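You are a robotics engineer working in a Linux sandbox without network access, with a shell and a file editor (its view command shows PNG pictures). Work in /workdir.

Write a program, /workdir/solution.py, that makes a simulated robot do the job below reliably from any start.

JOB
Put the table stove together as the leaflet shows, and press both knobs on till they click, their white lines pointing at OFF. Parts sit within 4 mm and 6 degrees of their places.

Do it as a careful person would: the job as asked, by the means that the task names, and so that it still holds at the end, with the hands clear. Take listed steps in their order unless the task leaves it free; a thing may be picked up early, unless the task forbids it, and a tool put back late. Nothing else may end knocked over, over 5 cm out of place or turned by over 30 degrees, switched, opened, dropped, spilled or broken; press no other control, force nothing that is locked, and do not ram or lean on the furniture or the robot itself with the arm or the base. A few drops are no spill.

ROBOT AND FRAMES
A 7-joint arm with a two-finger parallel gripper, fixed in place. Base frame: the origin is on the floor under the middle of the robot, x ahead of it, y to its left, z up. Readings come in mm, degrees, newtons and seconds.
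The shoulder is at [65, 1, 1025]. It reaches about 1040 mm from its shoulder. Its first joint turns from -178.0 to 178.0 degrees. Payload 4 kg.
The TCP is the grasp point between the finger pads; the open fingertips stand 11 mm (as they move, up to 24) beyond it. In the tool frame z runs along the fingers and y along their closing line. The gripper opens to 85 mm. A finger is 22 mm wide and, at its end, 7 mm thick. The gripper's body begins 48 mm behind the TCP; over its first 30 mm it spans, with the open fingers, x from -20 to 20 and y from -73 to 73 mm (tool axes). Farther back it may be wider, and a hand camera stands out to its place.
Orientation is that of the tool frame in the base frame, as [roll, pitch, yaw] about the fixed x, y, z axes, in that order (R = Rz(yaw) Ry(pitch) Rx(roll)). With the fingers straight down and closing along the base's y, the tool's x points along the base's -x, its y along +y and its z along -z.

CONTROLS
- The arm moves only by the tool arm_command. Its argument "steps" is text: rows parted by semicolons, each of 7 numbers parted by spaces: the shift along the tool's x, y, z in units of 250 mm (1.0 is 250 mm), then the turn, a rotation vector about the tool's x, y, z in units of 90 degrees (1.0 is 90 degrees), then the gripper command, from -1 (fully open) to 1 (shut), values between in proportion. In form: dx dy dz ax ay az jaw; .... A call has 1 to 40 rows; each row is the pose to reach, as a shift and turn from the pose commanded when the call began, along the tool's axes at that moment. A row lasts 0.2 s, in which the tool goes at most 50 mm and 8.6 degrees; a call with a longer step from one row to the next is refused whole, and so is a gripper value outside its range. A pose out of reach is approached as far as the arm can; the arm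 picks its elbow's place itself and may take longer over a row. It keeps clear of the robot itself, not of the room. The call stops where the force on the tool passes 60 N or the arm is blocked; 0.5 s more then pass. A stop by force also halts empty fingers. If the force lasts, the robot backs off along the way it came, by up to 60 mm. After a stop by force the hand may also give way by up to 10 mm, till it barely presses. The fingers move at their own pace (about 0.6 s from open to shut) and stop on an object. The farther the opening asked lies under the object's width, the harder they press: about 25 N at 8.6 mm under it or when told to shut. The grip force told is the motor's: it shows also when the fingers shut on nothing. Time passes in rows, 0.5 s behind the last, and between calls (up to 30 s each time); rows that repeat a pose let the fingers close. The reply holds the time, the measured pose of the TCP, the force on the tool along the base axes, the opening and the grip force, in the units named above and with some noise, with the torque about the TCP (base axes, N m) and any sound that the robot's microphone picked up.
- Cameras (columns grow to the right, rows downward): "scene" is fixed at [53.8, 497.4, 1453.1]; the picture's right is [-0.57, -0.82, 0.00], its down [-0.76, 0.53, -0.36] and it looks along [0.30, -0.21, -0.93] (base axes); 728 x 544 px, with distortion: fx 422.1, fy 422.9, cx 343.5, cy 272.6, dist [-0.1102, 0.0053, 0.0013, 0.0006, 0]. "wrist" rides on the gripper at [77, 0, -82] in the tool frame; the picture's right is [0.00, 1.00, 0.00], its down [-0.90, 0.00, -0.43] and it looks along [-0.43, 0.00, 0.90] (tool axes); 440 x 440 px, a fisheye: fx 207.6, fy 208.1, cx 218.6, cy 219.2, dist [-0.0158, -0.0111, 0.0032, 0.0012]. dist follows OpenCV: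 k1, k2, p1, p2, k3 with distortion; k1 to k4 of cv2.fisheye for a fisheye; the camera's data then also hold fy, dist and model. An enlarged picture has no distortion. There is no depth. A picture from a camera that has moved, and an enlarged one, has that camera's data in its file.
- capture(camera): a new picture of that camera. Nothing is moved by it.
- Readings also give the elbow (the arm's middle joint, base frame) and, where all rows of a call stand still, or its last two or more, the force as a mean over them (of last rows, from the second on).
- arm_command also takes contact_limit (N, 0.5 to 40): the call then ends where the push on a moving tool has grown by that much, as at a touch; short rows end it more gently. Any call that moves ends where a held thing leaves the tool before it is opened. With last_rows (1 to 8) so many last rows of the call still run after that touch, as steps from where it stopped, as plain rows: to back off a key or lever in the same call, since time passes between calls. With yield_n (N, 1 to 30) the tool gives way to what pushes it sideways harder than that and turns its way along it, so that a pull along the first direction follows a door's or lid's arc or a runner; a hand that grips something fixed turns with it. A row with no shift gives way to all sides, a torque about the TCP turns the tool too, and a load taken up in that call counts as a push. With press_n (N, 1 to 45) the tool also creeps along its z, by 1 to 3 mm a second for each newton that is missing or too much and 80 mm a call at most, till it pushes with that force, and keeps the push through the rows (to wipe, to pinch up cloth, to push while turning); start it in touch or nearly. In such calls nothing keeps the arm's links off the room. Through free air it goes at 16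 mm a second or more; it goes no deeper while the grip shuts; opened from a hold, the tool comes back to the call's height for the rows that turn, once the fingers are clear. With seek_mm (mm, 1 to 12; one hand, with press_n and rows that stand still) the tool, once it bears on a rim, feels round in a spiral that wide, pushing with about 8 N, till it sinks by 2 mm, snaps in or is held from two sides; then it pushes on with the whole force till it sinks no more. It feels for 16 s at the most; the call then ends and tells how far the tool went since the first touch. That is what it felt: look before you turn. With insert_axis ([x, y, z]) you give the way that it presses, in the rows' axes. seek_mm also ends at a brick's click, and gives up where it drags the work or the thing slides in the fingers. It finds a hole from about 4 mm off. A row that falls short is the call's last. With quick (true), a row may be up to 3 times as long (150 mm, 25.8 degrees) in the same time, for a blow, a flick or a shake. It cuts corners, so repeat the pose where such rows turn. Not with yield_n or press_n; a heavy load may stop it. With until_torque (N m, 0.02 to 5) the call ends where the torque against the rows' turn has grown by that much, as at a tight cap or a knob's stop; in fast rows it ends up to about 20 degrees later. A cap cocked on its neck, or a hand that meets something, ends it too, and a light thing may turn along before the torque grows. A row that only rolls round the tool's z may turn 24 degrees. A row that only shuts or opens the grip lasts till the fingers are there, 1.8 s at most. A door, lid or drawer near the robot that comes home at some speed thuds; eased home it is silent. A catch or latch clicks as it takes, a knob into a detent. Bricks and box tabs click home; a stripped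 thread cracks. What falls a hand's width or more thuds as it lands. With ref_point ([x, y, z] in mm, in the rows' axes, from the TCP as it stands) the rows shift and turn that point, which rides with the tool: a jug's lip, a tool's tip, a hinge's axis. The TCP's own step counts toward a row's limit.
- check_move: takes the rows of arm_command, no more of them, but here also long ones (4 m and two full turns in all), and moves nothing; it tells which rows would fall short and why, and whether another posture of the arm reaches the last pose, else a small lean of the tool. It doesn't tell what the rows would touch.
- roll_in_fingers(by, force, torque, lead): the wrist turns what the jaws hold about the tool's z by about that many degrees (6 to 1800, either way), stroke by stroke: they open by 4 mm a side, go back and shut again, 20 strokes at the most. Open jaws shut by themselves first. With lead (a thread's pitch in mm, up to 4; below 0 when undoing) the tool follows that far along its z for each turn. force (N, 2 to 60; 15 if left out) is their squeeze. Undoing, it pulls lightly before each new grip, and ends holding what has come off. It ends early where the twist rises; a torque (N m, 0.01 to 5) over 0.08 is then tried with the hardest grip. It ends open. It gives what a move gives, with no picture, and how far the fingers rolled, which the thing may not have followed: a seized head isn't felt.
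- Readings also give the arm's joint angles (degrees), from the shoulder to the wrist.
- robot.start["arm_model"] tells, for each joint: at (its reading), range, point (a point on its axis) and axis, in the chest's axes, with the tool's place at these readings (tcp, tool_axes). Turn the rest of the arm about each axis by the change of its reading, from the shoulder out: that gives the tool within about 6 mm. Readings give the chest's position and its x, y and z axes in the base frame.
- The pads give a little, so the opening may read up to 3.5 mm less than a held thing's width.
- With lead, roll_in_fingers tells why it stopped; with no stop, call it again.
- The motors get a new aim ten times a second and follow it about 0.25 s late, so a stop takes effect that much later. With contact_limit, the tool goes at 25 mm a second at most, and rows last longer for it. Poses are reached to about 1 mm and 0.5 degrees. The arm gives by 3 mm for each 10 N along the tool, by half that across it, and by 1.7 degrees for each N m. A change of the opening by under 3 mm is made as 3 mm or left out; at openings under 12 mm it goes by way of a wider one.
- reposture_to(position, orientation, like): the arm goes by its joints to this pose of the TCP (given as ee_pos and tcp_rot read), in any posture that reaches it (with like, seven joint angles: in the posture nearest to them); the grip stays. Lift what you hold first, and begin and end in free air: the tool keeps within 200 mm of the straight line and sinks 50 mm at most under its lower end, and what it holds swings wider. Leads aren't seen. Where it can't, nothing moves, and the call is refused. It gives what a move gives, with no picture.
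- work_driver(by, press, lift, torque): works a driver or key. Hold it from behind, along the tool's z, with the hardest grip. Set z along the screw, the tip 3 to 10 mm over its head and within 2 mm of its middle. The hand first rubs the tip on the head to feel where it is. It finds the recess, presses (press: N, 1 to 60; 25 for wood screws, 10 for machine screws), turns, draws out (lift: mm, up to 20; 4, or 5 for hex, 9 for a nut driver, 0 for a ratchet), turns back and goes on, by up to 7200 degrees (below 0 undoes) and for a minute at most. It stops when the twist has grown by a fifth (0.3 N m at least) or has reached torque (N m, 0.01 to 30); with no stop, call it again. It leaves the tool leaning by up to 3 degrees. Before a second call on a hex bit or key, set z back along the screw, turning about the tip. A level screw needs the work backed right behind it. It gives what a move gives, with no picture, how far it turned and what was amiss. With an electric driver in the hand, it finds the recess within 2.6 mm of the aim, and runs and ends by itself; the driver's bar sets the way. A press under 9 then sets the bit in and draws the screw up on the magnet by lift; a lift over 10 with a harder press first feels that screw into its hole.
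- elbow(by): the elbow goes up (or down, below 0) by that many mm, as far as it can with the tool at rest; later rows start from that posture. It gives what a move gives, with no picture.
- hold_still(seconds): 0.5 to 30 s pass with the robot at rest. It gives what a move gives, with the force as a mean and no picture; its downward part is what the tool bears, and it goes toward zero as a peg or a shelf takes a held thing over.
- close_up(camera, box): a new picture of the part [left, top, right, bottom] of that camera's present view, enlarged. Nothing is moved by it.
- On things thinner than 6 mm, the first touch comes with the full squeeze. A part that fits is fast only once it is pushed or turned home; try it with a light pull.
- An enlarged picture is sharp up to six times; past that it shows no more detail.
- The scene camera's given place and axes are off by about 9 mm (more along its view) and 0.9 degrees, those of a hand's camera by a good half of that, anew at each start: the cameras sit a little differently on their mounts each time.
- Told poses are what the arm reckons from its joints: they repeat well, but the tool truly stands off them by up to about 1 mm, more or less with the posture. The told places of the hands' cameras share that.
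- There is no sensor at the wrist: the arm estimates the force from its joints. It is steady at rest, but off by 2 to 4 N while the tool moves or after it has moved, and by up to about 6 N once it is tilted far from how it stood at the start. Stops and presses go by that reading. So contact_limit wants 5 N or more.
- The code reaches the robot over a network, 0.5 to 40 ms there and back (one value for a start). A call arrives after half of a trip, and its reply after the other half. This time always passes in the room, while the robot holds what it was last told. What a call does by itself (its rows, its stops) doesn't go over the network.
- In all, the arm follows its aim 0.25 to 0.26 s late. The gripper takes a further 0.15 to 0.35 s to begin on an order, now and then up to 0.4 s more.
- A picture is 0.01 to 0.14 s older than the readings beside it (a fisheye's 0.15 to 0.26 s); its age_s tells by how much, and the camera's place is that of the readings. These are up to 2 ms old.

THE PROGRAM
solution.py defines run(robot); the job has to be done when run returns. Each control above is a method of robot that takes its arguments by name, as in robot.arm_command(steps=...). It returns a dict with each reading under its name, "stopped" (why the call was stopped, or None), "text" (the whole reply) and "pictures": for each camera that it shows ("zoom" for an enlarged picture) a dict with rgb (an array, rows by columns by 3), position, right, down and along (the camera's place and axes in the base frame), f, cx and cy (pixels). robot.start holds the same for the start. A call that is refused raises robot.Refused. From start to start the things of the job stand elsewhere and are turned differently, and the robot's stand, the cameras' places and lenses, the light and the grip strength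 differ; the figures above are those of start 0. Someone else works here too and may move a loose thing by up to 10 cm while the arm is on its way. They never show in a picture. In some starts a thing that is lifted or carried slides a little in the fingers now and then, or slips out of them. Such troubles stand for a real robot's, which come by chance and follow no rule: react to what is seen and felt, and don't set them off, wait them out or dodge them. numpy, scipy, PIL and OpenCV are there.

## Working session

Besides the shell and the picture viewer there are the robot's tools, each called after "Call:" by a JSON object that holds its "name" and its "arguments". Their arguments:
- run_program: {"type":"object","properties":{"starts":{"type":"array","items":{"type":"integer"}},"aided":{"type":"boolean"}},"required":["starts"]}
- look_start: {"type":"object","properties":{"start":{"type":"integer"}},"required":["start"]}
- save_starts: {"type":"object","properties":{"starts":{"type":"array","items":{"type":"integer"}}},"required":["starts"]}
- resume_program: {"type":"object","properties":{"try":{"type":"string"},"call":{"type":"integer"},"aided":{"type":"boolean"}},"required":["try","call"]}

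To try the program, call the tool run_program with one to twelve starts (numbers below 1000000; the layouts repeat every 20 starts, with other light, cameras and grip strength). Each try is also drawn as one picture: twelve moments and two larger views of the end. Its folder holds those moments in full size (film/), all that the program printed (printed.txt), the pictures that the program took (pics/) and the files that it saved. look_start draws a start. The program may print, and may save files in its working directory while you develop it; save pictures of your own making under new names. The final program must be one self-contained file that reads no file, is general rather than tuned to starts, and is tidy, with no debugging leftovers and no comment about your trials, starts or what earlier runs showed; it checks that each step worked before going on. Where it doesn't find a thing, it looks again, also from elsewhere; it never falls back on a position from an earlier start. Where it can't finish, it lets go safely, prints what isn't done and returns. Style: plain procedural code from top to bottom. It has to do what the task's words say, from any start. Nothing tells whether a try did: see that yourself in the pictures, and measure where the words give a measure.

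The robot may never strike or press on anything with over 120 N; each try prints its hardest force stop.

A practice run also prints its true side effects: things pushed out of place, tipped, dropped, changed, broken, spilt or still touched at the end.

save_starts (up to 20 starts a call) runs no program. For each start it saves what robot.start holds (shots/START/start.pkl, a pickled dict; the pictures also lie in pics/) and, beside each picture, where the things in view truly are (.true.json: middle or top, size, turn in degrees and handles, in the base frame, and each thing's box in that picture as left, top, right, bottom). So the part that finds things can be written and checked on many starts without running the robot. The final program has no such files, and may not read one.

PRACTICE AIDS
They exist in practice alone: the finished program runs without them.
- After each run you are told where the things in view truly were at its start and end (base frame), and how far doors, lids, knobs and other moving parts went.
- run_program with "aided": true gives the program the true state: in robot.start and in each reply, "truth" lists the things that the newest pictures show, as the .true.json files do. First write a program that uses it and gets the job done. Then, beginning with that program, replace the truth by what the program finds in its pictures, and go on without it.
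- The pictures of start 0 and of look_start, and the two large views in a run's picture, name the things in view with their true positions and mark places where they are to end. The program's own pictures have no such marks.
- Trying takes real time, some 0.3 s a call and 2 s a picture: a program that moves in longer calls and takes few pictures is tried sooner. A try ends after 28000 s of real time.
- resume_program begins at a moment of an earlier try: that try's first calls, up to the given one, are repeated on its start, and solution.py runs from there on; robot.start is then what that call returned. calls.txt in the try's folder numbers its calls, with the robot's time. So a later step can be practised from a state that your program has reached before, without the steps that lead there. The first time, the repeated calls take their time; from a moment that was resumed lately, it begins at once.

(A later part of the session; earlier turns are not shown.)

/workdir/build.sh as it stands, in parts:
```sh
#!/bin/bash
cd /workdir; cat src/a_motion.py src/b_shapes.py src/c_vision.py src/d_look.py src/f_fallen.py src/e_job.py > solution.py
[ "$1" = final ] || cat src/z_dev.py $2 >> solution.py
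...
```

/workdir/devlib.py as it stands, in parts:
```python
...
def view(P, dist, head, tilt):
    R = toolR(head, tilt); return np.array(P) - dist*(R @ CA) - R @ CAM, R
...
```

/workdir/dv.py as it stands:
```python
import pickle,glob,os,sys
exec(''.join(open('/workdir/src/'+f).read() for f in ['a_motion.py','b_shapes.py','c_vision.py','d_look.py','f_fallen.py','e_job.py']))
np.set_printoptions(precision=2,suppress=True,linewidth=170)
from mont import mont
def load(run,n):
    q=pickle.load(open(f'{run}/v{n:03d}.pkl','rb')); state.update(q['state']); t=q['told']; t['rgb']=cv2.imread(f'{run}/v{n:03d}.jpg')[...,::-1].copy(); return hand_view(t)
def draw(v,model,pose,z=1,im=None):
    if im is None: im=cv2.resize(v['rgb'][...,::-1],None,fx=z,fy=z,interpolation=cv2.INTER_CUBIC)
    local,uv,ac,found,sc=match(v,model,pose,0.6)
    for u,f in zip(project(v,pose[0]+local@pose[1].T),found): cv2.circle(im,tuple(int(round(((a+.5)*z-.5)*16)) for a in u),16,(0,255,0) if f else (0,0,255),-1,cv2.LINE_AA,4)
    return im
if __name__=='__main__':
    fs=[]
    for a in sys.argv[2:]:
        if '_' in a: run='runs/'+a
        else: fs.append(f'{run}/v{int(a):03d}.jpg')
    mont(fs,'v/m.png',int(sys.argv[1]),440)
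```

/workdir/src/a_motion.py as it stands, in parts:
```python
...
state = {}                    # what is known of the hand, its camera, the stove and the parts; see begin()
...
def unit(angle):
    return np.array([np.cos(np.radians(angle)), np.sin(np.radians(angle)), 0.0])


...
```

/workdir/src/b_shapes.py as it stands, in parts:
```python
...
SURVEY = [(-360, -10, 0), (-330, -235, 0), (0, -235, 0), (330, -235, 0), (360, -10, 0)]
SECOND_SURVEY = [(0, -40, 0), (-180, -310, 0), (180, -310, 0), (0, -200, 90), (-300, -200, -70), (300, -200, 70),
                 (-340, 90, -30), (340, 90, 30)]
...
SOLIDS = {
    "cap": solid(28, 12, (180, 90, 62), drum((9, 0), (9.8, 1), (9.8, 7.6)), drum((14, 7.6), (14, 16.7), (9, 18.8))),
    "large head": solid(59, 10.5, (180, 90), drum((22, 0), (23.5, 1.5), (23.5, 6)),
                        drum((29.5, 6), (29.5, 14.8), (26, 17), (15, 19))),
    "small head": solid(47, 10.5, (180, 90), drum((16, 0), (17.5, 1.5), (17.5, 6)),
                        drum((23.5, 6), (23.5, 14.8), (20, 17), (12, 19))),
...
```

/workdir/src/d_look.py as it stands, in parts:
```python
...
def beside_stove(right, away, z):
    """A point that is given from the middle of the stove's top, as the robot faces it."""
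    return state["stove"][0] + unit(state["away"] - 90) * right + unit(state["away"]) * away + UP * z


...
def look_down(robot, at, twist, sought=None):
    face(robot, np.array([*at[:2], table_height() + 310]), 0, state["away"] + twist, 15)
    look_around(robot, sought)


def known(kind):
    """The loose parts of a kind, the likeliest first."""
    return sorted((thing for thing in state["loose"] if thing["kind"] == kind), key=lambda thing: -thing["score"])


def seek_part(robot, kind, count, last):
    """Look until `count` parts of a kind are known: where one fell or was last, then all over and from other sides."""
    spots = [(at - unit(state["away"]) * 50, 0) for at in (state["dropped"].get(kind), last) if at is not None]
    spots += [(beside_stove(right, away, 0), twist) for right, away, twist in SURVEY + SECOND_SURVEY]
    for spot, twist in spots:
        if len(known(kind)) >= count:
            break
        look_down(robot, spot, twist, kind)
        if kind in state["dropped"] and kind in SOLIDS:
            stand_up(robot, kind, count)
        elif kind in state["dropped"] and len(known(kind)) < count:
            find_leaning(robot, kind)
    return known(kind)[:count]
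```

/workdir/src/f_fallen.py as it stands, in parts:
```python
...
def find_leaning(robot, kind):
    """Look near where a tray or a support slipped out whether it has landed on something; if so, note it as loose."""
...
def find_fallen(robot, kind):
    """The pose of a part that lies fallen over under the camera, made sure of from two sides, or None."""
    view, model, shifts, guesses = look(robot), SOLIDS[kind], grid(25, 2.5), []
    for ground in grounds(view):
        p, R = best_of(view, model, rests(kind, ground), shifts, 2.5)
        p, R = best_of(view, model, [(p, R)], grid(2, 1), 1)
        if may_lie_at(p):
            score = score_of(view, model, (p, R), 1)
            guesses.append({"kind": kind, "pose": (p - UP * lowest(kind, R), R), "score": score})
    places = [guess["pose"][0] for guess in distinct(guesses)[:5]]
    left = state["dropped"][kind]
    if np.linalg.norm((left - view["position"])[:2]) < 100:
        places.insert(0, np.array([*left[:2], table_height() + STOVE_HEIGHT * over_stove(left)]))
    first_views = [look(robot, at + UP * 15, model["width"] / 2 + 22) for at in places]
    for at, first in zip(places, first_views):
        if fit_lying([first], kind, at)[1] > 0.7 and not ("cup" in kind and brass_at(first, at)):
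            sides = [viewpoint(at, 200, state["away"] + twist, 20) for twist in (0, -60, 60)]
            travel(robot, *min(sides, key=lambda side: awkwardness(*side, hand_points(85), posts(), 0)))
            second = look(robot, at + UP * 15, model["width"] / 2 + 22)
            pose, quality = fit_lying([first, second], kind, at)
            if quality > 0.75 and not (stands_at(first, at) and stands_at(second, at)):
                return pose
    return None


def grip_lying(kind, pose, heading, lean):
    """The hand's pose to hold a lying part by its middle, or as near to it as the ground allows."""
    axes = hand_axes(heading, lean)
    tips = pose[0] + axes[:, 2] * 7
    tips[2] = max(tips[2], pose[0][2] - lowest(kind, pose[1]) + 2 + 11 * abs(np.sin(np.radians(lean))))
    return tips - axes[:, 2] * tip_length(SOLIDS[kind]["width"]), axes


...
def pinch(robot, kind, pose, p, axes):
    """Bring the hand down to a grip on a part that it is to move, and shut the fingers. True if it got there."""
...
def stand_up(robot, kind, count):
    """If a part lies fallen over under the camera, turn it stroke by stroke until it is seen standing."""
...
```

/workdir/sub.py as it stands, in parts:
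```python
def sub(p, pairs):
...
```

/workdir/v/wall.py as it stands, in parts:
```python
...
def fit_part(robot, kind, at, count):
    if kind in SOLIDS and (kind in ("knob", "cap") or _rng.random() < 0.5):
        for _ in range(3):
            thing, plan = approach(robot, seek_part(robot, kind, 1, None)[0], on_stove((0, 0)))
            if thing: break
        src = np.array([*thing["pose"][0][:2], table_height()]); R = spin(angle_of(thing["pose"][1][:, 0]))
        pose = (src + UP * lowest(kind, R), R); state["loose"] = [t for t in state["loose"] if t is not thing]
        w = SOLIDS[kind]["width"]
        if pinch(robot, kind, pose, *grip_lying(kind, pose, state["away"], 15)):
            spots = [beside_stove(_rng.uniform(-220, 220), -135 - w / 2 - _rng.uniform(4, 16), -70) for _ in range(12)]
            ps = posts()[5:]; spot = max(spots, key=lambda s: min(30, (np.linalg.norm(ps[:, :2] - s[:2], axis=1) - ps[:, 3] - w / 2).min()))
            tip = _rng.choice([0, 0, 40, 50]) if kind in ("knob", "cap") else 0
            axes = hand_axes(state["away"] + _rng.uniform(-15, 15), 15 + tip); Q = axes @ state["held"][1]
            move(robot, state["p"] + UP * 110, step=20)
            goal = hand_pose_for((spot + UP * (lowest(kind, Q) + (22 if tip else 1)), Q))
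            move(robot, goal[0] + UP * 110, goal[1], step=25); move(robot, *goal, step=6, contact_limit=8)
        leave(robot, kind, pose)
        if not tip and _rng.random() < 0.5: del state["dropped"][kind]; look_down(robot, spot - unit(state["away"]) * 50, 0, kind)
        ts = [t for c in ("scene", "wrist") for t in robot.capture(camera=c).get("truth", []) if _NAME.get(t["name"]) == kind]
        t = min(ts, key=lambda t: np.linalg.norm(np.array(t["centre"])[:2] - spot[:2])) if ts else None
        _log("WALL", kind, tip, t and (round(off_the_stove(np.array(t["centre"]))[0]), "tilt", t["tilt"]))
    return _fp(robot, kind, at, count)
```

Call:
{"name": "run_program", "arguments": {"starts": [0,5,6,16,19], "aided": true}}

```text
start 0: the program ran to its end; ended at 463 s after 375 calls; force stops 0; side effects: none; picture: runs/034_start0/film.png
truly, at the start (base frame, mm): table stove middle [508.0, 479.0, 782.0], turned -46.0 degrees; drip tray middle [117.0, 695.0, 746.0], turned -61.0 degrees; large burner cup middle [173.0, 529.0, 756.0], turned 41.0 degrees; large burner head middle [257.0, 424.0, 749.0], turned -8.0 degrees; pan support middle [256.0, 853.0, 772.0], turned 63.0 degrees; drip tray middle [677.0, 94.0, 746.0], turned 42.0 degrees; small burner cup middle [504.0, 183.0, 756.0], turned 35.0 degrees; small burner head middle [433.0, 224.0, 749.0], turned -37.0 degrees; pan support middle [908.0, 300.0, 772.0], turned 52.0 degrees; simmer cap middle [286.0, 691.0, 749.0], turned -103.0 degrees; stove knob middle [328.0, 349.0, 753.0], turned 32.0 degrees; stove knob middle [393.0, 293.0, 753.0], turned 82.0 degrees
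truly, at the end (base frame, mm): table stove middle [508.0, 479.0, 782.0], turned -46.0 degrees; drip tray middle [428.0, 603.0, 816.0], turned -87.0 degrees; large burner cup middle [428.0, 604.0, 828.0], turned 64.0 degrees; large burner head middle [428.0, 604.0, 847.0], turned -9.0 degrees; pan support middle [256.0, 853.0, 772.0], turned 63.0 degrees; drip tray middle [616.0, 412.0, 816.0], turned 64.0 degrees; small burner cup middle [616.0, 411.0, 828.0], turned 16.0 degrees; small burner head middle [617.0, 411.0, 847.0], turned -29.0 degrees; pan support middle [908.0, 300.0, 772.0], turned 52.0 degrees; simmer cap middle [286.0, 691.0, 749.0], turned -103.0 degrees; stove knob middle [328.0, 349.0, 753.0], turned 32.0 degrees; stove knob middle [393.0, 293.0, 753.0], turned 82.0 degrees
         ~~~~^^^^^^^^^^^
  File "solution.py", line 1504, in run
    assemble(robot)
    ~~~~~~~~^^^^^^^
  File "solution.py", line 1495, in assemble
    if not fit_part(robot, kind, at, [other for other, _ in STEPS[i:]].count(kind)):
           ~~~~~~~~^^^^^^^^^^^^^^^^^^^^^^^^^^^^^^^^^^^^^^^^^^^^^^^^^^^^^^^^^^^^^^^^
  File "solution.py", line 1603, in fit_part
    if not tip and _rng.random() < 0.5: del state["dropped"][kind]; look_down(robot, spot - unit(state["away"]) * 50, 0, kind)
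           ^^^
UnboundLocalError: cannot access local variable 'tip' where it is not associated with a value

start 5: the program ran to its end; ended at 897 s after 709 calls; force stops 0; side effects: none; picture: runs/034_start5/film.png
truly, at the start (base frame, mm): table stove middle [592.0, 456.0, 782.0], turned 137.0 degrees; drip tray middle [121.0, 649.0, 746.0], turned -33.0 degrees; large burner cup middle [240.0, 503.0, 756.0], turned 66.0 degrees; large burner head middle [290.0, 417.0, 749.0], turned -65.0 degrees; pan support middle [375.0, 810.0, 772.0], turned 64.0 degrees; drip tray middle [767.0, 69.0, 746.0], turned -108.0 degrees; small burner cup middle [374.0, 279.0, 756.0], turned 137.0 degrees; small burner head middle [475.0, 197.0, 749.0], turned -91.0 degrees; pan support middle [927.0, 211.0, 772.0], turned 61.0 degrees; simmer cap middle [432.0, 308.0, 749.0], turned -138.0 degrees; stove knob middle [392.0, 378.0, 753.0], turned 130.0 degrees; stove knob middle [532.0, 246.0, 753.0], turned -60.0 degrees
truly, at the end (base frame, mm): table stove middle [592.0, 456.0, 782.0], turned 137.0 degrees; drip tray middle [480.0, 519.0, 816.0], turned -44.0 degrees; large burner cup middle [678.0, 335.0, 828.0], turned 18.0 degrees; large burner head middle [679.0, 335.0, 847.0], turned -83.0 degrees; pan support middle [482.0, 519.0, 842.0], turned 47.0 degrees; drip tray middle [679.0, 336.0, 816.0], turned -81.0 degrees; small burner cup middle [480.0, 519.0, 828.0], turned 140.0 degrees; small burner head middle [480.0, 519.0, 847.0], turned -72.0 degrees; pan support middle [681.0, 335.0, 842.0], turned 47.0 degrees; simmer cap middle [679.0, 336.0, 858.0], turned 92.0 degrees; stove knob middle [631.0, 549.0, 824.0], turned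 136.0 degrees; stove knob middle [697.0, 488.0, 824.0], turned 137.0 degrees; stove leaflet middle [791.0, 670.0, 873.0], turned -53.0 degrees
The stove is put together, with both knobs at OFF.

start 6: the program ran to its end; ended at 279 s after 223 calls; force stops 0; side effects: none; picture: runs/034_start6/film.png
truly, at the start (base frame, mm): table stove middle [540.0, 508.0, 782.0], turned -43.0 degrees; drip tray middle [108.0, 678.0, 746.0], turned 22.0 degrees; large burner cup middle [227.0, 452.0, 756.0], turned 43.0 degrees; large burner head middle [351.0, 387.0, 749.0], turned 47.0 degrees; pan support middle [292.0, 836.0, 772.0], turned 164.0 degrees; drip tray middle [691.0, 21.0, 746.0], turned 91.0 degrees; small burner cup middle [564.0, 160.0, 756.0], turned -59.0 degrees; small burner head middle [505.0, 206.0, 749.0], turned 144.0 degrees; pan support middle [911.0, 257.0, 772.0], turned -167.0 degrees; simmer cap middle [424.0, 333.0, 749.0], turned 123.0 degrees; stove knob middle [373.0, 274.0, 753.0], turned 179.0 degrees; stove knob middle [497.0, 288.0, 753.0], turned -48.0 degrees
truly, at the end (base frame, mm): table stove middle [540.0, 508.0, 782.0], turned -43.0 degrees; drip tray middle [455.0, 630.0, 816.0], turned -12.0 degrees; large burner cup middle [255.0, 395.0, 761.0], turned 35.0 degrees; large burner head middle [351.0, 387.0, 749.0], turned 47.0 degrees; pan support middle [292.0, 836.0, 772.0], turned 164.0 degrees; drip tray middle [651.0, 445.0, 816.0], turned 126.0 degrees; small burner cup middle [564.0, 160.0, 756.0], turned -59.0 degrees; small burner head middle [505.0, 206.0, 749.0], turned 144.0 degrees; pan support middle [911.0, 257.0, 772.0], turned -167.0 degrees; simmer cap middle [424.0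, 333.0, 749.0], turned 123.0 degrees; stove knob middle [373.0, 274.0, 753.0], turned 179.0 degrees; stove knob middle [497.0, 288.0, 753.0], turned -48.0 degrees; stove leaflet middle [747.0, 713.0, 873.0], turned -52.0 degrees
Not done: large cup, small cup, large head, small head, cap, support, support, knob, knob

start 16: the program ran to its end; ended at 640 s after 535 calls; force stops 0; side effects: none; picture: runs/034_start16/film.png
truly, at the start (base frame, mm): table stove middle [413.0, 507.0, 782.0], turned -52.0 degrees; drip tray middle [-58.0, 679.0, 746.0], turned -157.0 degrees; large burner cup middle [109.0, 475.0, 756.0], turned -178.0 degrees; large burner head middle [175.0, 381.0, 749.0], turned -161.0 degrees; pan support middle [123.0, 804.0, 772.0], turned 33.0 degrees; drip tray middle [691.0, 82.0, 746.0], turned 39.0 degrees; small burner cup middle [383.0, 134.0, 756.0], turned 141.0 degrees; small burner head middle [459.0, 154.0, 749.0], turned 51.0 degrees; pan support middle [800.0, 238.0, 772.0], turned 131.0 degrees; simmer cap middle [400.0, 221.0, 749.0], turned -104.0 degrees; stove knob middle [246.0, 303.0, 753.0], turned -35.0 degrees; stove knob middle [270.0, 224.0, 753.0], turned 49.0 degrees
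truly, at the end (base frame, mm): table stove middle [413.0, 507.0, 782.0], turned -52.0 degrees; drip tray middle [347.0, 640.0, 816.0], turned -159.0 degrees; large burner cup middle [348.0, 640.0, 828.0], turned 165.0 degrees; large burner head middle [348.0, 640.0, 847.0], turned -162.0 degrees; pan support middle [348.0, 641.0, 842.0], turned 38.0 degrees; drip tray middle [513.0, 426.0, 816.0], turned 59.0 degrees; small burner cup middle [513.0, 427.0, 828.0], turned 142.0 degrees; small burner head middle [513.0, 427.0, 847.0], turned 47.0 degrees; pan support middle [514.0, 426.0, 842.0], turned -142.0 degrees; simmer cap middle [348.0, 640.0, 858.0], turned -81.0 degrees; stove knob middle [246.0, 303.0, 753.0], turned -35.0 degrees; stove knob middle [270.0, 224.0, 753.0], turned 49.0 degrees
         ~~~~^^^^^^^^^^^
  File "solution.py", line 1504, in run
    assemble(robot)
    ~~~~~~~~^^^^^^^
  File "solution.py", line 1495, in assemble
    if not fit_part(robot, kind, at, [other for other, _ in STEPS[i:]].count(kind)):
           ~~~~~~~~^^^^^^^^^^^^^^^^^^^^^^^^^^^^^^^^^^^^^^^^^^^^^^^^^^^^^^^^^^^^^^^^
  File "solution.py", line 1603, in fit_part
    if not tip and _rng.random() < 0.5: del state["dropped"][kind]; look_down(robot, spot - unit(state["away"]) * 50, 0, kind)
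           ^^^
UnboundLocalError: cannot access local variable 'tip' where it is not associated with a value

start 19: the program ran to its end; ended at 495 s after 421 calls; force stops 0; side effects: none; picture: runs/034_start19/film.png
truly, at the start (base frame, mm): table stove middle [462.0, 504.0, 782.0], turned -51.0 degrees; drip tray middle [-35.0, 706.0, 746.0], turned 99.0 degrees; large burner cup middle [96.0, 626.0, 756.0], turned -151.0 degrees; large burner head middle [160.0, 461.0, 749.0], turned -5.0 degrees; pan support middle [179.0, 850.0, 772.0], turned -80.0 degrees; drip tray middle [672.0, 89.0, 746.0], turned 98.0 degrees; small burner cup middle [483.0, 139.0, 756.0], turned -24.0 degrees; small burner head middle [371.0, 207.0, 749.0], turned -174.0 degrees; pan support middle [853.0, 313.0, 772.0], turned 1.0 degrees; simmer cap middle [204.0, 391.0, 749.0], turned -48.0 degrees; stove knob middle [279.0, 349.0, 753.0], turned -57.0 degrees; stove knob middle [329.0, 287.0, 753.0], turned 138.0 degrees
truly, at the end (base frame, mm): table stove middle [462.0, 504.0, 782.0], turned -51.0 degrees; drip tray middle [393.0, 636.0, 816.0], turned 92.0 degrees; large burner cup middle [393.0, 635.0, 828.0], turned 85.0 degrees; large burner head middle [160.0, 461.0, 749.0], turned -5.0 degrees; pan support middle [179.0, 850.0, 772.0], turned -80.0 degrees; drip tray middle [563.0, 427.0, 816.0], turned 114.0 degrees; small burner cup middle [528.0, 100.0, 758.0], turned 3.0 degrees; small burner head middle [371.0, 207.0, 749.0], turned -174.0 degrees; pan support middle [853.0, 313.0, 772.0], turned 1.0 degrees; simmer cap middle [204.0, 391.0, 749.0], turned -48.0 degrees; stove knob middle [279.0, 349.0, 753.0], turned -57.0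 degrees; stove knob middle [329.0, 287.0, 753.0], turned 138.0 degrees; stove leaflet middle [604.0, 808.0, 873.0], turned -40.0 degrees
Not done: small cup, large head, small head, cap, support, support, knob, knob
```

```bash
cd /workdir && for s in 0 5 6 16 19; do echo "== $s"; grep "WALL\|pull_clear\|pinch\|turn_up\|take  -> False\|STOP" runs/034_start$s/log.txt | cut -c1-150 | head -24; done
```

```text
== 0
 [71 p29] take  -> False 
[161 p48] pinch  -> True 58.9
[176 p52] WALL large cup 0 (34, 'tilt', 0)
[224 p61] pinch  -> True 46.4
[232 p61] WALL small cup 0 (32, 'tilt', 0)
[284 p74] pinch  -> True 58.3
[292 p74] WALL large head 0 (34, 'tilt', 0)
[372 p93] pinch  -> False 42.3
== 5
 [70 p28] take  -> False 
[225 p61] pinch  -> True 58.3
[238 p63] WALL large head 0 (38, 'tilt', 0)
[312 p79] pinch  -> True 28.1
[320 p79] WALL cap 50 (67, 'tilt', 180)
  [345 p91] pinch  -> True 28.1
  [347 p91] STOP stopped in row 4: the held thing left the tool; the commanded pose is now the measured one : thud
 [350 p91] turn_up  -> None [12.0, 49.4, -6.5, 46.9, -10.9, 96.2, -52.1]
  [376 p103] pinch  -> True 25.9
 [380 p103] pull_clear (cap [589.8 197.2 754.9]y-60.6t56.1)56.16 -> None {'cap': array([571. , 175.2, 756.3])}
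  [407 p115] pinch  -> True 27.5
 [413 p115] turn_up  -> None [34.0, 46.2, -10.9, 70.5, 11.9, 42.3, -7.8]
[533 p142] pinch  -> True 13.2
[541 p142] WALL knob 0 (27, 'tilt', 0)
 [559 p149] take  -> False 
  [566 p149] pinch  -> True 13.2
 [570 p149] pull_clear (knob [560.6 262.3 755.6]y50.2t0.0)28.06 -> None {'cap': array([601.1, 449.5, 824.7]), 'knob': array([523. , 222.1, 755.8])}
[643 p162] pinch  -> True 13.2
[651 p162] WALL knob 0 (32, 'tilt', 0)
== 6
[142 p42] pinch  -> True 0.0
[156 p45] WALL large cup 0 (144, 'tilt', 48)
== 16
[180 p49] pinch  -> True 46.8
[195 p53] WALL small cup 0 (35, 'tilt', 0)
[276 p69] pinch  -> True 46.8
[289 p71] WALL small head 0 (38, 'tilt', 0)
 [299 p74] take  -> False 
[347 p85] pinch  -> True 27.5
[362 p89] WALL cap 0 (23, 'tilt', 0)
[532 p142] pinch  -> False 54.8
== 19
  [143 p44] STOP stopped in row 5: the held thing left the tool; the commanded pose is now the measured one  [ 95.  623.  858.9] [0.1 0.4 0.1] 0.0
 [173 p51] take  -> False 
  [239 p92] pinch  -> True 58.9
 [245 p92] turn_up  -> None [45.2, 32.4, -10.5, 95.0, 16.1, 20.6, -13.5]
[302 p105] pinch  -> True 0.0
[310 p105] WALL small cup 0 (104, 'tilt', 51)
```

```bash
cd /workdir && python3 - <<'E'
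from sub import sub
sub('src/d_look.py',[
(('def seek_part(robot, kind, count, last):',None),'''def seek_part(robot, kind, count, last):
    """Look until `count` parts of a kind are known: where one fell or was last, then all over and from other sides."""
    spots = [(at - unit(state["away"]) * 50, 0) for at in (state["dropped"].get(kind), last) if at is not None]
    spots += [(beside_stove(right, away, 0), twist) for right, away, twist in SURVEY + SECOND_SURVEY]
    for looks, (spot, twist) in enumerate(spots):
        if len(known(kind)) >= count:
            break
        look_down(robot, spot, twist, kind)
        if kind in SOLIDS and (kind in state["dropped"] or looks >= len(SURVEY)):
            stand_up(robot, kind, count)
        elif kind in state["dropped"] and len(known(kind)) < count:
            find_leaning(robot, kind)
    return known(kind)[:count]
''')])
sub('src/f_fallen.py',[
('''    left = state["dropped"][kind]
    if np.linalg.norm((left - view["position"])[:2]) < 100:
''','''    left = state["dropped"].get(kind)
    if left is not None and np.linalg.norm((left - view["position"])[:2]) < 100:
''')])
sub('v/wall.py',[
('''        if pinch(robot, kind, pose, *grip_lying(kind, pose, state["away"], 15)):''','''        tip, spot = 0, src
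        if pinch(robot, kind, pose, *grip_lying(kind, pose, state["away"], 15 * (kind != "knob"))) and state["gap"] > 5:'''),
('''_rng.choice([0, 0, 40, 50])''','''_rng.choice([0, 0, 25, 35, 45])'''),
('''(22 if tip else 1)''','''(12 if tip else 1)'''),
('''_rng.random() < 0.5):
        for _''','''_rng.random() < 0.25):
        for _'''),
])
E
./build.sh dev v/wall.py
```

```text
1608 solution.py
```

Call:
{"name": "run_program", "arguments": {"starts": [2,6,9,16,19], "aided": true}}

```text
start 2: the program ran to its end; ended at 891 s after 707 calls; force stops 0; side effects: none; picture: runs/035_start2/film.png
truly, at the start (base frame, mm): table stove middle [455.0, 521.0, 782.0], turned -52.0 degrees; drip tray middle [-27.0, 720.0, 746.0], turned -144.0 degrees; large burner cup middle [82.0, 563.0, 756.0], turned -86.0 degrees; large burner head middle [164.0, 476.0, 749.0], turned -63.0 degrees; pan support middle [214.0, 857.0, 772.0], turned -27.0 degrees; drip tray middle [631.0, 18.0, 746.0], turned -9.0 degrees; small burner cup middle [540.0, 133.0, 756.0], turned 158.0 degrees; small burner head middle [407.0, 263.0, 749.0], turned -45.0 degrees; pan support middle [828.0, 237.0, 772.0], turned 154.0 degrees; simmer cap middle [205.0, 413.0, 749.0], turned -61.0 degrees; stove knob middle [259.0, 345.0, 753.0], turned -153.0 degrees; stove knob middle [329.0, 309.0, 753.0], turned -75.0 degrees
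truly, at the end (base frame, mm): table stove middle [455.0, 521.0, 782.0], turned -52.0 degrees; drip tray middle [390.0, 654.0, 816.0], turned -148.0 degrees; large burner cup middle [390.0, 654.0, 828.0], turned -69.0 degrees; large burner head middle [391.0, 654.0, 847.0], turned -47.0 degrees; pan support middle [390.0, 655.0, 842.0], turned -52.0 degrees; drip tray middle [555.0, 440.0, 816.0], turned 11.0 degrees; small burner cup middle [554.0, 440.0, 828.0], turned 178.0 degrees; small burner head middle [554.0, 439.0, 847.0], turned -45.0 degrees; pan support middle [555.0, 439.0, 842.0], turned -143.0 degrees; simmer cap middle [392.0, 655.0, 858.0], turned 99.0 degrees; stove knob middle [400.0, 436.0, 824.0], turned -53.0 degrees; stove knob middle [345.0, 507.0, 824.0], turned -52.0 degrees; stove leaflet middle [674.0, 720.0, 873.0], turned -47.0 degrees
The stove is put together, with both knobs at OFF.

start 6: the program ran to its end; ended at 801 s after 608 calls; force stops 0; side effects: none; picture: runs/035_start6/film.png
truly, at the start (base frame, mm): table stove middle [540.0, 508.0, 782.0], turned -43.0 degrees; drip tray middle [108.0, 678.0, 746.0], turned 22.0 degrees; large burner cup middle [227.0, 452.0, 756.0], turned 43.0 degrees; large burner head middle [351.0, 387.0, 749.0], turned 47.0 degrees; pan support middle [292.0, 836.0, 772.0], turned 164.0 degrees; drip tray middle [691.0, 21.0, 746.0], turned 91.0 degrees; small burner cup middle [564.0, 160.0, 756.0], turned -59.0 degrees; small burner head middle [505.0, 206.0, 749.0], turned 144.0 degrees; pan support middle [911.0, 257.0, 772.0], turned -167.0 degrees; simmer cap middle [424.0, 333.0, 749.0], turned 123.0 degrees; stove knob middle [373.0, 274.0, 753.0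], turned 179.0 degrees; stove knob middle [497.0, 288.0, 753.0], turned -48.0 degrees
truly, at the end (base frame, mm): table stove middle [540.0, 508.0, 782.0], turned -43.0 degrees; drip tray middle [454.0, 630.0, 816.0], turned -13.0 degrees; large burner cup middle [454.0, 629.0, 828.0], turned 26.0 degrees; large burner head middle [454.0, 628.0, 847.0], turned 46.0 degrees; pan support middle [455.0, 630.0, 842.0], turned 137.0 degrees; drip tray middle [652.0, 444.0, 816.0], turned 126.0 degrees; small burner cup middle [651.0, 445.0, 828.0], turned -39.0 degrees; small burner head middle [651.0, 444.0, 847.0], turned 150.0 degrees; pan support middle [652.0, 445.0, 842.0], turned 137.0 degrees; simmer cap middle [454.0, 628.0, 858.0], turned 137.0 degrees; stove knob middle [500.0, 415.0, 824.0], turned -43.0 degrees; stove knob middle [434.0, 477.0, 824.0], turned -43.0 degrees; stove leaflet middle [747.0, 713.0, 873.0], turned -52.0 degrees
The stove is put together, with both knobs at OFF.

start 9: the program ran to its end; ended at 746 s after 599 calls; force stops 0; side effects: none; picture: runs/035_start9/film.png
truly, at the start (base frame, mm): table stove middle [569.0, 458.0, 782.0], turned -46.0 degrees; drip tray middle [138.0, 674.0, 746.0], turned -101.0 degrees; large burner cup middle [233.0, 509.0, 756.0], turned -71.0 degrees; large burner head middle [330.0, 397.0, 749.0], turned -114.0 degrees; pan support middle [300.0, 844.0, 772.0], turned 82.0 degrees; drip tray middle [750.0, 88.0, 746.0], turned -23.0 degrees; small burner cup middle [538.0, 188.0, 756.0], turned -99.0 degrees; small burner head middle [852.0, 279.0, 749.0], turned 110.0 degrees; pan support middle [969.0, 194.0, 772.0], turned -32.0 degrees; simmer cap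 middle [305.0, 319.0, 749.0], turned -121.0 degrees; stove knob middle [381.0, 310.0, 753.0], turned -26.0 degrees; stove knob middle [450.0, 264.0, 753.0], turned -140.0 degrees
truly, at the end (base frame, mm): table stove middle [569.0, 458.0, 782.0], turned -46.0 degrees; drip tray middle [490.0, 584.0, 816.0], turned -136.0 degrees; large burner cup middle [490.0, 584.0, 828.0], turned -89.0 degrees; large burner head middle [490.0, 584.0, 847.0], turned -92.0 degrees; pan support middle [490.0, 584.0, 842.0], turned 134.0 degrees; drip tray middle [678.0, 390.0, 816.0], turned -5.0 degrees; small burner cup middle [678.0, 390.0, 828.0], turned -96.0 degrees; small burner head middle [678.0, 390.0, 847.0], turned 84.0 degrees; pan support middle [678.0, 390.0, 842.0], turned -46.0 degrees; simmer cap middle [490.0, 583.0, 858.0], turned -128.0 degrees; stove knob middle [462.0, 432.0, 824.0], turned -46.0 degrees; stove knob middle [525.0, 368.0, 824.0], turned -46.0 degrees; stove leaflet middle [713.0, 708.0, 873.0], turned -44.0 degrees
The stove is put together, with both knobs at OFF.

start 16: the program ran to its end; ended at 927 s after 698 calls; force stops 0; side effects: none; picture: runs/035_start16/film.png
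truly, at the start (base frame, mm): table stove middle [413.0, 507.0, 782.0], turned -52.0 degrees; drip tray middle [-58.0, 679.0, 746.0], turned -157.0 degrees; large burner cup middle [109.0, 475.0, 756.0], turned -178.0 degrees; large burner head middle [175.0, 381.0, 749.0], turned -161.0 degrees; pan support middle [123.0, 804.0, 772.0], turned 33.0 degrees; drip tray middle [691.0, 82.0, 746.0], turned 39.0 degrees; small burner cup middle [383.0, 134.0, 756.0], turned 141.0 degrees; small burner head middle [459.0, 154.0, 749.0], turned 51.0 degrees; pan support middle [800.0, 238.0, 772.0], turned 131.0 degrees; simmer cap middle [400.0, 221.0, 749.0], turned -104.0 degrees; stove knob middle [246.0, 303.0, 753.0], turned -35.0 degrees; stove knob middle [270.0, 224.0, 753.0], turned 49.0 degrees
truly, at the end (base frame, mm): table stove middle [413.0, 507.0, 782.0], turned -52.0 degrees; drip tray middle [347.0, 640.0, 816.0], turned -159.0 degrees; large burner cup middle [348.0, 640.0, 828.0], turned -136.0 degrees; large burner head middle [347.0, 640.0, 847.0], turned -162.0 degrees; pan support middle [348.0, 640.0, 842.0], turned 38.0 degrees; drip tray middle [514.0, 427.0, 816.0], turned 59.0 degrees; small burner cup middle [513.0, 426.0, 828.0], turned 161.0 degrees; small burner head middle [513.0, 426.0, 847.0], turned 40.0 degrees; pan support middle [514.0, 427.0, 842.0], turned -142.0 degrees; simmer cap middle [347.0, 641.0, 858.0], turned -108.0 degrees; stove knob middle [304.0, 493.0, 824.0], turned -52.0 degrees; stove knob middle [359.0, 422.0, 824.0], turned -52.0 degrees; stove leaflet middle [617.0, 731.0, 873.0], turned -44.0 degrees
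The stove is put together, with both knobs at OFF.

start 19: the program ran to its end; ended at 1394 s after 1076 calls; force stops 0; side effects: none; picture: runs/035_start19/film.png
truly, at the start (base frame, mm): table stove middle [462.0, 504.0, 782.0], turned -51.0 degrees; drip tray middle [-35.0, 706.0, 746.0], turned 99.0 degrees; large burner cup middle [96.0, 626.0, 756.0], turned -151.0 degrees; large burner head middle [160.0, 461.0, 749.0], turned -5.0 degrees; pan support middle [179.0, 850.0, 772.0], turned -80.0 degrees; drip tray middle [672.0, 89.0, 746.0], turned 98.0 degrees; small burner cup middle [483.0, 139.0, 756.0], turned -24.0 degrees; small burner head middle [371.0, 207.0, 749.0], turned -174.0 degrees; pan support middle [853.0, 313.0, 772.0], turned 1.0 degrees; simmer cap middle [204.0, 391.0, 749.0], turned -48.0 degrees; stove knob middle [279.0, 349.0, 753.0], turned -57.0 degrees; stove knob middle [329.0, 287.0, 753.0], turned 138.0 degrees
truly, at the end (base frame, mm): table stove middle [462.0, 504.0, 782.0], turned -51.0 degrees; drip tray middle [393.0, 636.0, 816.0], turned 92.0 degrees; large burner cup middle [393.0, 636.0, 828.0], turned -129.0 degrees; large burner head middle [393.0, 637.0, 847.0], turned -24.0 degrees; pan support middle [394.0, 637.0, 842.0], turned -51.0 degrees; drip tray middle [563.0, 427.0, 816.0], turned 115.0 degrees; small burner cup middle [564.0, 427.0, 828.0], turned -8.0 degrees; small burner head middle [564.0, 426.0, 847.0], turned -172.0 degrees; pan support middle [565.0, 427.0, 842.0], turned 39.0 degrees; simmer cap middle [393.0, 636.0, 858.0], turned -63.0 degrees; stove knob middle [353.0, 487.0, 824.0], turned -51.0 degrees; stove knob middle [221.0, 551.0, 763.0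], turned 112.0 degrees
line 1580, in run
    try: _run(_R(robot))
         ~~~~^^^^^^^^^^^
  File "solution.py", line 1504, in run
    assemble(robot)
    ~~~~~~~~^^^^^^^
  File "solution.py", line 1495, in assemble
    if not fit_part(robot, kind, at, [other for other, _ in STEPS[i:]].count(kind)):
           ~~~~~~~~^^^^^^^^^^^^^^^^^^^^^^^^^^^^^^^^^^^^^^^^^^^^^^^^^^^^^^^^^^^^^^^^
  File "solution.py", line 1589, in fit_part
    thing, plan = approach(robot, seek_part(robot, kind, 1, None)[0], on_stove((0, 0)))
                                  ~~~~~~~~~~~~~~~~~~~~~~~~~~~~~~~^^^
IndexError: list index out of range
```

```bash
cd /workdir && for d in runs/035_*; do echo "== $d"; grep "WALL\|pull_clear\|pinch  -> F\|turn_up\|take  -> False\|STOP" $d/log.txt | cut -c1-110 | head -24; done
```

```text
== runs/035_start16
[151 p42] WALL large cup 0 (40, 'tilt', 0)
[283 p71] WALL small head 0 (39, 'tilt', 0)
[340 p80] WALL cap 45 (6, 'tilt', 0)
 [373 p92] pull_clear (cap [271.8 455.3 746.6]y-177.0t179.5)8.19 -> None {'large cup': array([227.4, 459.3, 76
[505 p119] WALL knob 35 (88, 'tilt', 121)
 [540 p131] turn_up  -> None [26.2, 50.7, -42.9, 134.3, 166.6, 66.0, -144.7]
[611 p143] WALL knob 35 (25, 'tilt', 0)
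 [631 p148] take  -> False 
 [644 p148] pull_clear (knob [281.4 415.  753.3]y142.5t0.0)25.19 -> None {'large cup': array([227.4, 459.3, 76
== runs/035_start19
[155 p43] WALL large cup 0 (39, 'tilt', 0)
[250 p63] STOP stopped in row 6: the held thing left the tool; the commanded pose is now the measured one  [15
[263 p66] WALL large head 0 (131, 'tilt', 0)
 [319 p76] take  -> False 
[377 p87] WALL cap 35 (22, 'tilt', 0)
 [409 p99] pull_clear (cap [402.9 326.6 749.9]y-177.1t179.3)23.33 -> None {'large cup': array([283.2, 445. , 7
  [437 p111] STOP stopped in row 6: the held thing left the tool; the commanded pose is now the measured one :
 [440 p111] turn_up  -> None [20.8, 18.2, -49.3, 111.1, 42.6, 58.2, 82.6]
 [470 p123] turn_up  -> None [38.2, 40.2, -19.5, 120.4, -13.6, -36.0, 20.8]
 [503 p135] turn_up  -> None [75.1, 38.5, 35.4, 99.8, -62.5, 23.7, 53.5]
 [538 p147] turn_up  -> None [59.4, 37.9, 10.8, 119.9, 9.6, -33.2, -12.6]
  [625 p169] STOP stopped in row 5: the held thing left the tool; the commanded pose is now the measured one  
[684 p180] WALL knob 45 (21, 'tilt', 53)
== runs/035_start2
[149 p42] WALL large cup 0 (36, 'tilt', 0)
[250 p65] WALL large head 0 (39, 'tilt', 0)
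[310 p76] WALL small head 0 (33, 'tilt', 0)
[367 p85] WALL cap 25 (24, 'tilt', 57)
 [397 p97] pull_clear (cap [450.5 259.  754.7]y-103.6t55.0)26.48 -> None {'large cup': array([249.3, 510.5, 76
 [432 p109] turn_up  -> None [49.0, 40.4, -8.1, 81.6, 9.3, 37.1, -7.1]
[557 p136] WALL knob 0 (27, 'tilt', 0)
[633 p149] WALL knob 35 (19, 'tilt', 0)
 [648 p155] take  -> False 
 [661 p155] pull_clear (knob [236.7 556.  755.2]y-66.9t0.0)18.19 -> None {'large cup': array([249.3, 510.5, 76
== runs/035_start6
[226 p58] WALL large head 0 (38, 'tilt', 0)
[288 p69] WALL small head 0 (35, 'tilt', 0)
[345 p78] WALL cap 35 (12, 'tilt', 0)
[478 p105] WALL knob 35 (20, 'tilt', 0)
[545 p114] WALL knob 0 (30, 'tilt', 0)
== runs/035_start9
[156 p46] WALL large cup 0 (35, 'tilt', 0)
 [166 p49] take  -> False 
[259 p69] WALL large head 0 (39, 'tilt', 0)
[349 p87] WALL cap 35 (13, 'tilt', 0)
[480 p114] WALL knob 25 (22, 'tilt', 0)
[553 p126] WALL knob 0 (29, 'tilt', 0)
```

```bash
cd /workdir && grep -A32 "WALL cap" runs/035_start19/log.txt | grep -v "look_around\|fit_lying.* 0\.[0-6][0-9])" | cut -c1-170; echo;  grep -A14 "WALL cap" runs/035_start16/log.txt | grep -v "look_around\|fit_lying.* 0\.[0-6][0-9])" | cut -c1-170; python3 dv.py 4 035_start19 88 89 93 99 100 101 111 035_start16 81 82 86 92 94
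```

```text
[377 p87] WALL cap 35 (22, 'tilt', 0)
[377 p87] > fit_part (cap (-135.00 29.70) 1)
 [377 p87] > regain_posture 
  [379 p87] move_by_joints ([ 362.2  434.3 1015.2]) -> None [45.2, 26.2, -18.0, 80.6, 12.4, 65.6, -25.7]
 [379 p87] regain_posture  -> None 
  [383 p89] measure (cap [404.2 328.4 738.5]y0.0t0.0 3) -> ([403.7 326.4 738.5]y0.0t0.0 0.00) 
  [384 p90] measure (cap [281.7 351.9 738.5]y0.0t0.0 3) -> ([280.5 350.3 738.5]y0.0t0.0 0.00) 
  [385 p91] measure (cap [527.7 406.9 808.5]y0.0t0.0 3) -> ([524.7 403.9 808.5]y0.0t0.0 0.00) 
  [392 p98] fit_lying (cap [392.2 326.9 738.5]) -> ([405.  327.3 745.6]y171.6t172.5 1.00) 
  [396 p99] fit_lying (cap [392.2 326.9 738.5]) -> ([402.9 326.6 749.9]y-177.1t179.3 1.00) 
  [396 p99] stands_at  -> False 
 [396 p99] find_fallen (cap) -> [402.9 326.6 749.9]y-177.1t179.3 
  [405 p99] pinch  -> True 27.5
 [409 p99] pull_clear (cap [402.9 326.6 749.9]y-177.1t179.3)23.33 -> None {'large cup': array([283.2, 445. , 763.2]), 'small head': array([370.8, 206.6, 786.9]), 'cap': a
  [414 p101] measure (cap [357.1 287.5 738.5]y0.0t0.0 3) -> ([357.1 286.7 738.5]y0.0t0.0 0.72) 
  [415 p102] measure (cap [279.1 340.5 738.5]y0.0t0.0 3) -> ([279.7 340.  738.5]y0.0t0.0 0.31) 
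  [416 p103] measure (cap [183.1 210.  738.5]y0.0t0.0 3) -> ([184.3 208.3 738.5]y0.0t0.0 0.23) 
  [423 p110] fit_lying (cap [355.7 287.7 738.5]) -> ([357.9 287.2 747.1]y174.2t175.5 1.00) 
  [427 p111] fit_lying (cap [355.7 287.7 738.5]) -> ([356.7 287.  749.8]y174.1t179.0 1.00) 
  [427 p111] stands_at  -> False 
 [427 p111] find_fallen (cap) -> [356.7 287.  749.8]y174.1t179.0 
  [427 p111] plan_turn  -> ([350.5 287.6 770.8]y174.1t158.0 [455.3 512.1 822.6]y52.1t91.1) 
  [436 p111] pinch  -> True 27.5
  [437 p111] STOP stopped in row 6: the held thing left the tool; the commanded pose is now the measured one : thud
stopped in row 6: the held thing left the tool; the c [350.6 287.5 916.2] [1.2 0.4 0.3] 0.0
 [440 p111] turn_up  -> None [20.8, 18.2, -49.3, 111.1, 42.6, 58.2, 82.6]
  [444 p113] measure (cap [383.4 259.1 738.5]y0.0t0.0 3) -> ([382.9 258.3 738.5]y0.0t0.0 0.00) 
  [445 p114] measure (cap [275.9 348.1 738.5]y0.0t0.0 3) -> ([276.2 346.7 738.5]y0.0t0.0 0.41) 
  [446 p115] measure (cap [319.4 284.1 738.5]y0.0t0.0 3) -> ([319.7 283.3 738.5]y0.0t0.0 0.30) 

[340 p80] WALL cap 45 (6, 'tilt', 0)
[340 p80] > fit_part (cap (-135.00 29.70) 1)
  [345 p82] measure (cap [272.7 457.7 739.3]y0.0t0.0 3) -> ([272.7 457.  739.3]y0.0t0.0 0.00) 
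  [346 p83] measure (cap [272.7 237.2 739.3]y0.0t0.0 3) -> ([274.7 234.3 739.3]y0.0t0.0 0.28) 
  [347 p84] measure (cap [251.2 308.7 739.3]y0.0t0.0 3) -> ([250.6 305.3 739.3]y0.0t0.0 0.00) 
  [354 p91] fit_lying (cap [272.2 457.2 739.3]) -> ([274.3 458.6 746.2]y170.5t177.4 0.82) 
  [354 p91] > regain_posture 
   [356 p91] move_by_joints ([ 311.7  440.5 1015.8]) -> None [57.4, 22.4, -7.7, 85.1, 8.3, 63.9, -29.4]
  [356 p91] regain_posture  -> None 
  [360 p92] fit_lying (cap [272.2 457.2 739.3]) -> ([271.8 455.3 746.6]y-177.0t179.5 0.82) 
  [360 p92] stands_at  -> False 
 [360 p92] find_fallen (cap) -> [271.8 455.3 746.6]y-177.0t179.5 
  [369 p92] pinch  -> True 27.5
```

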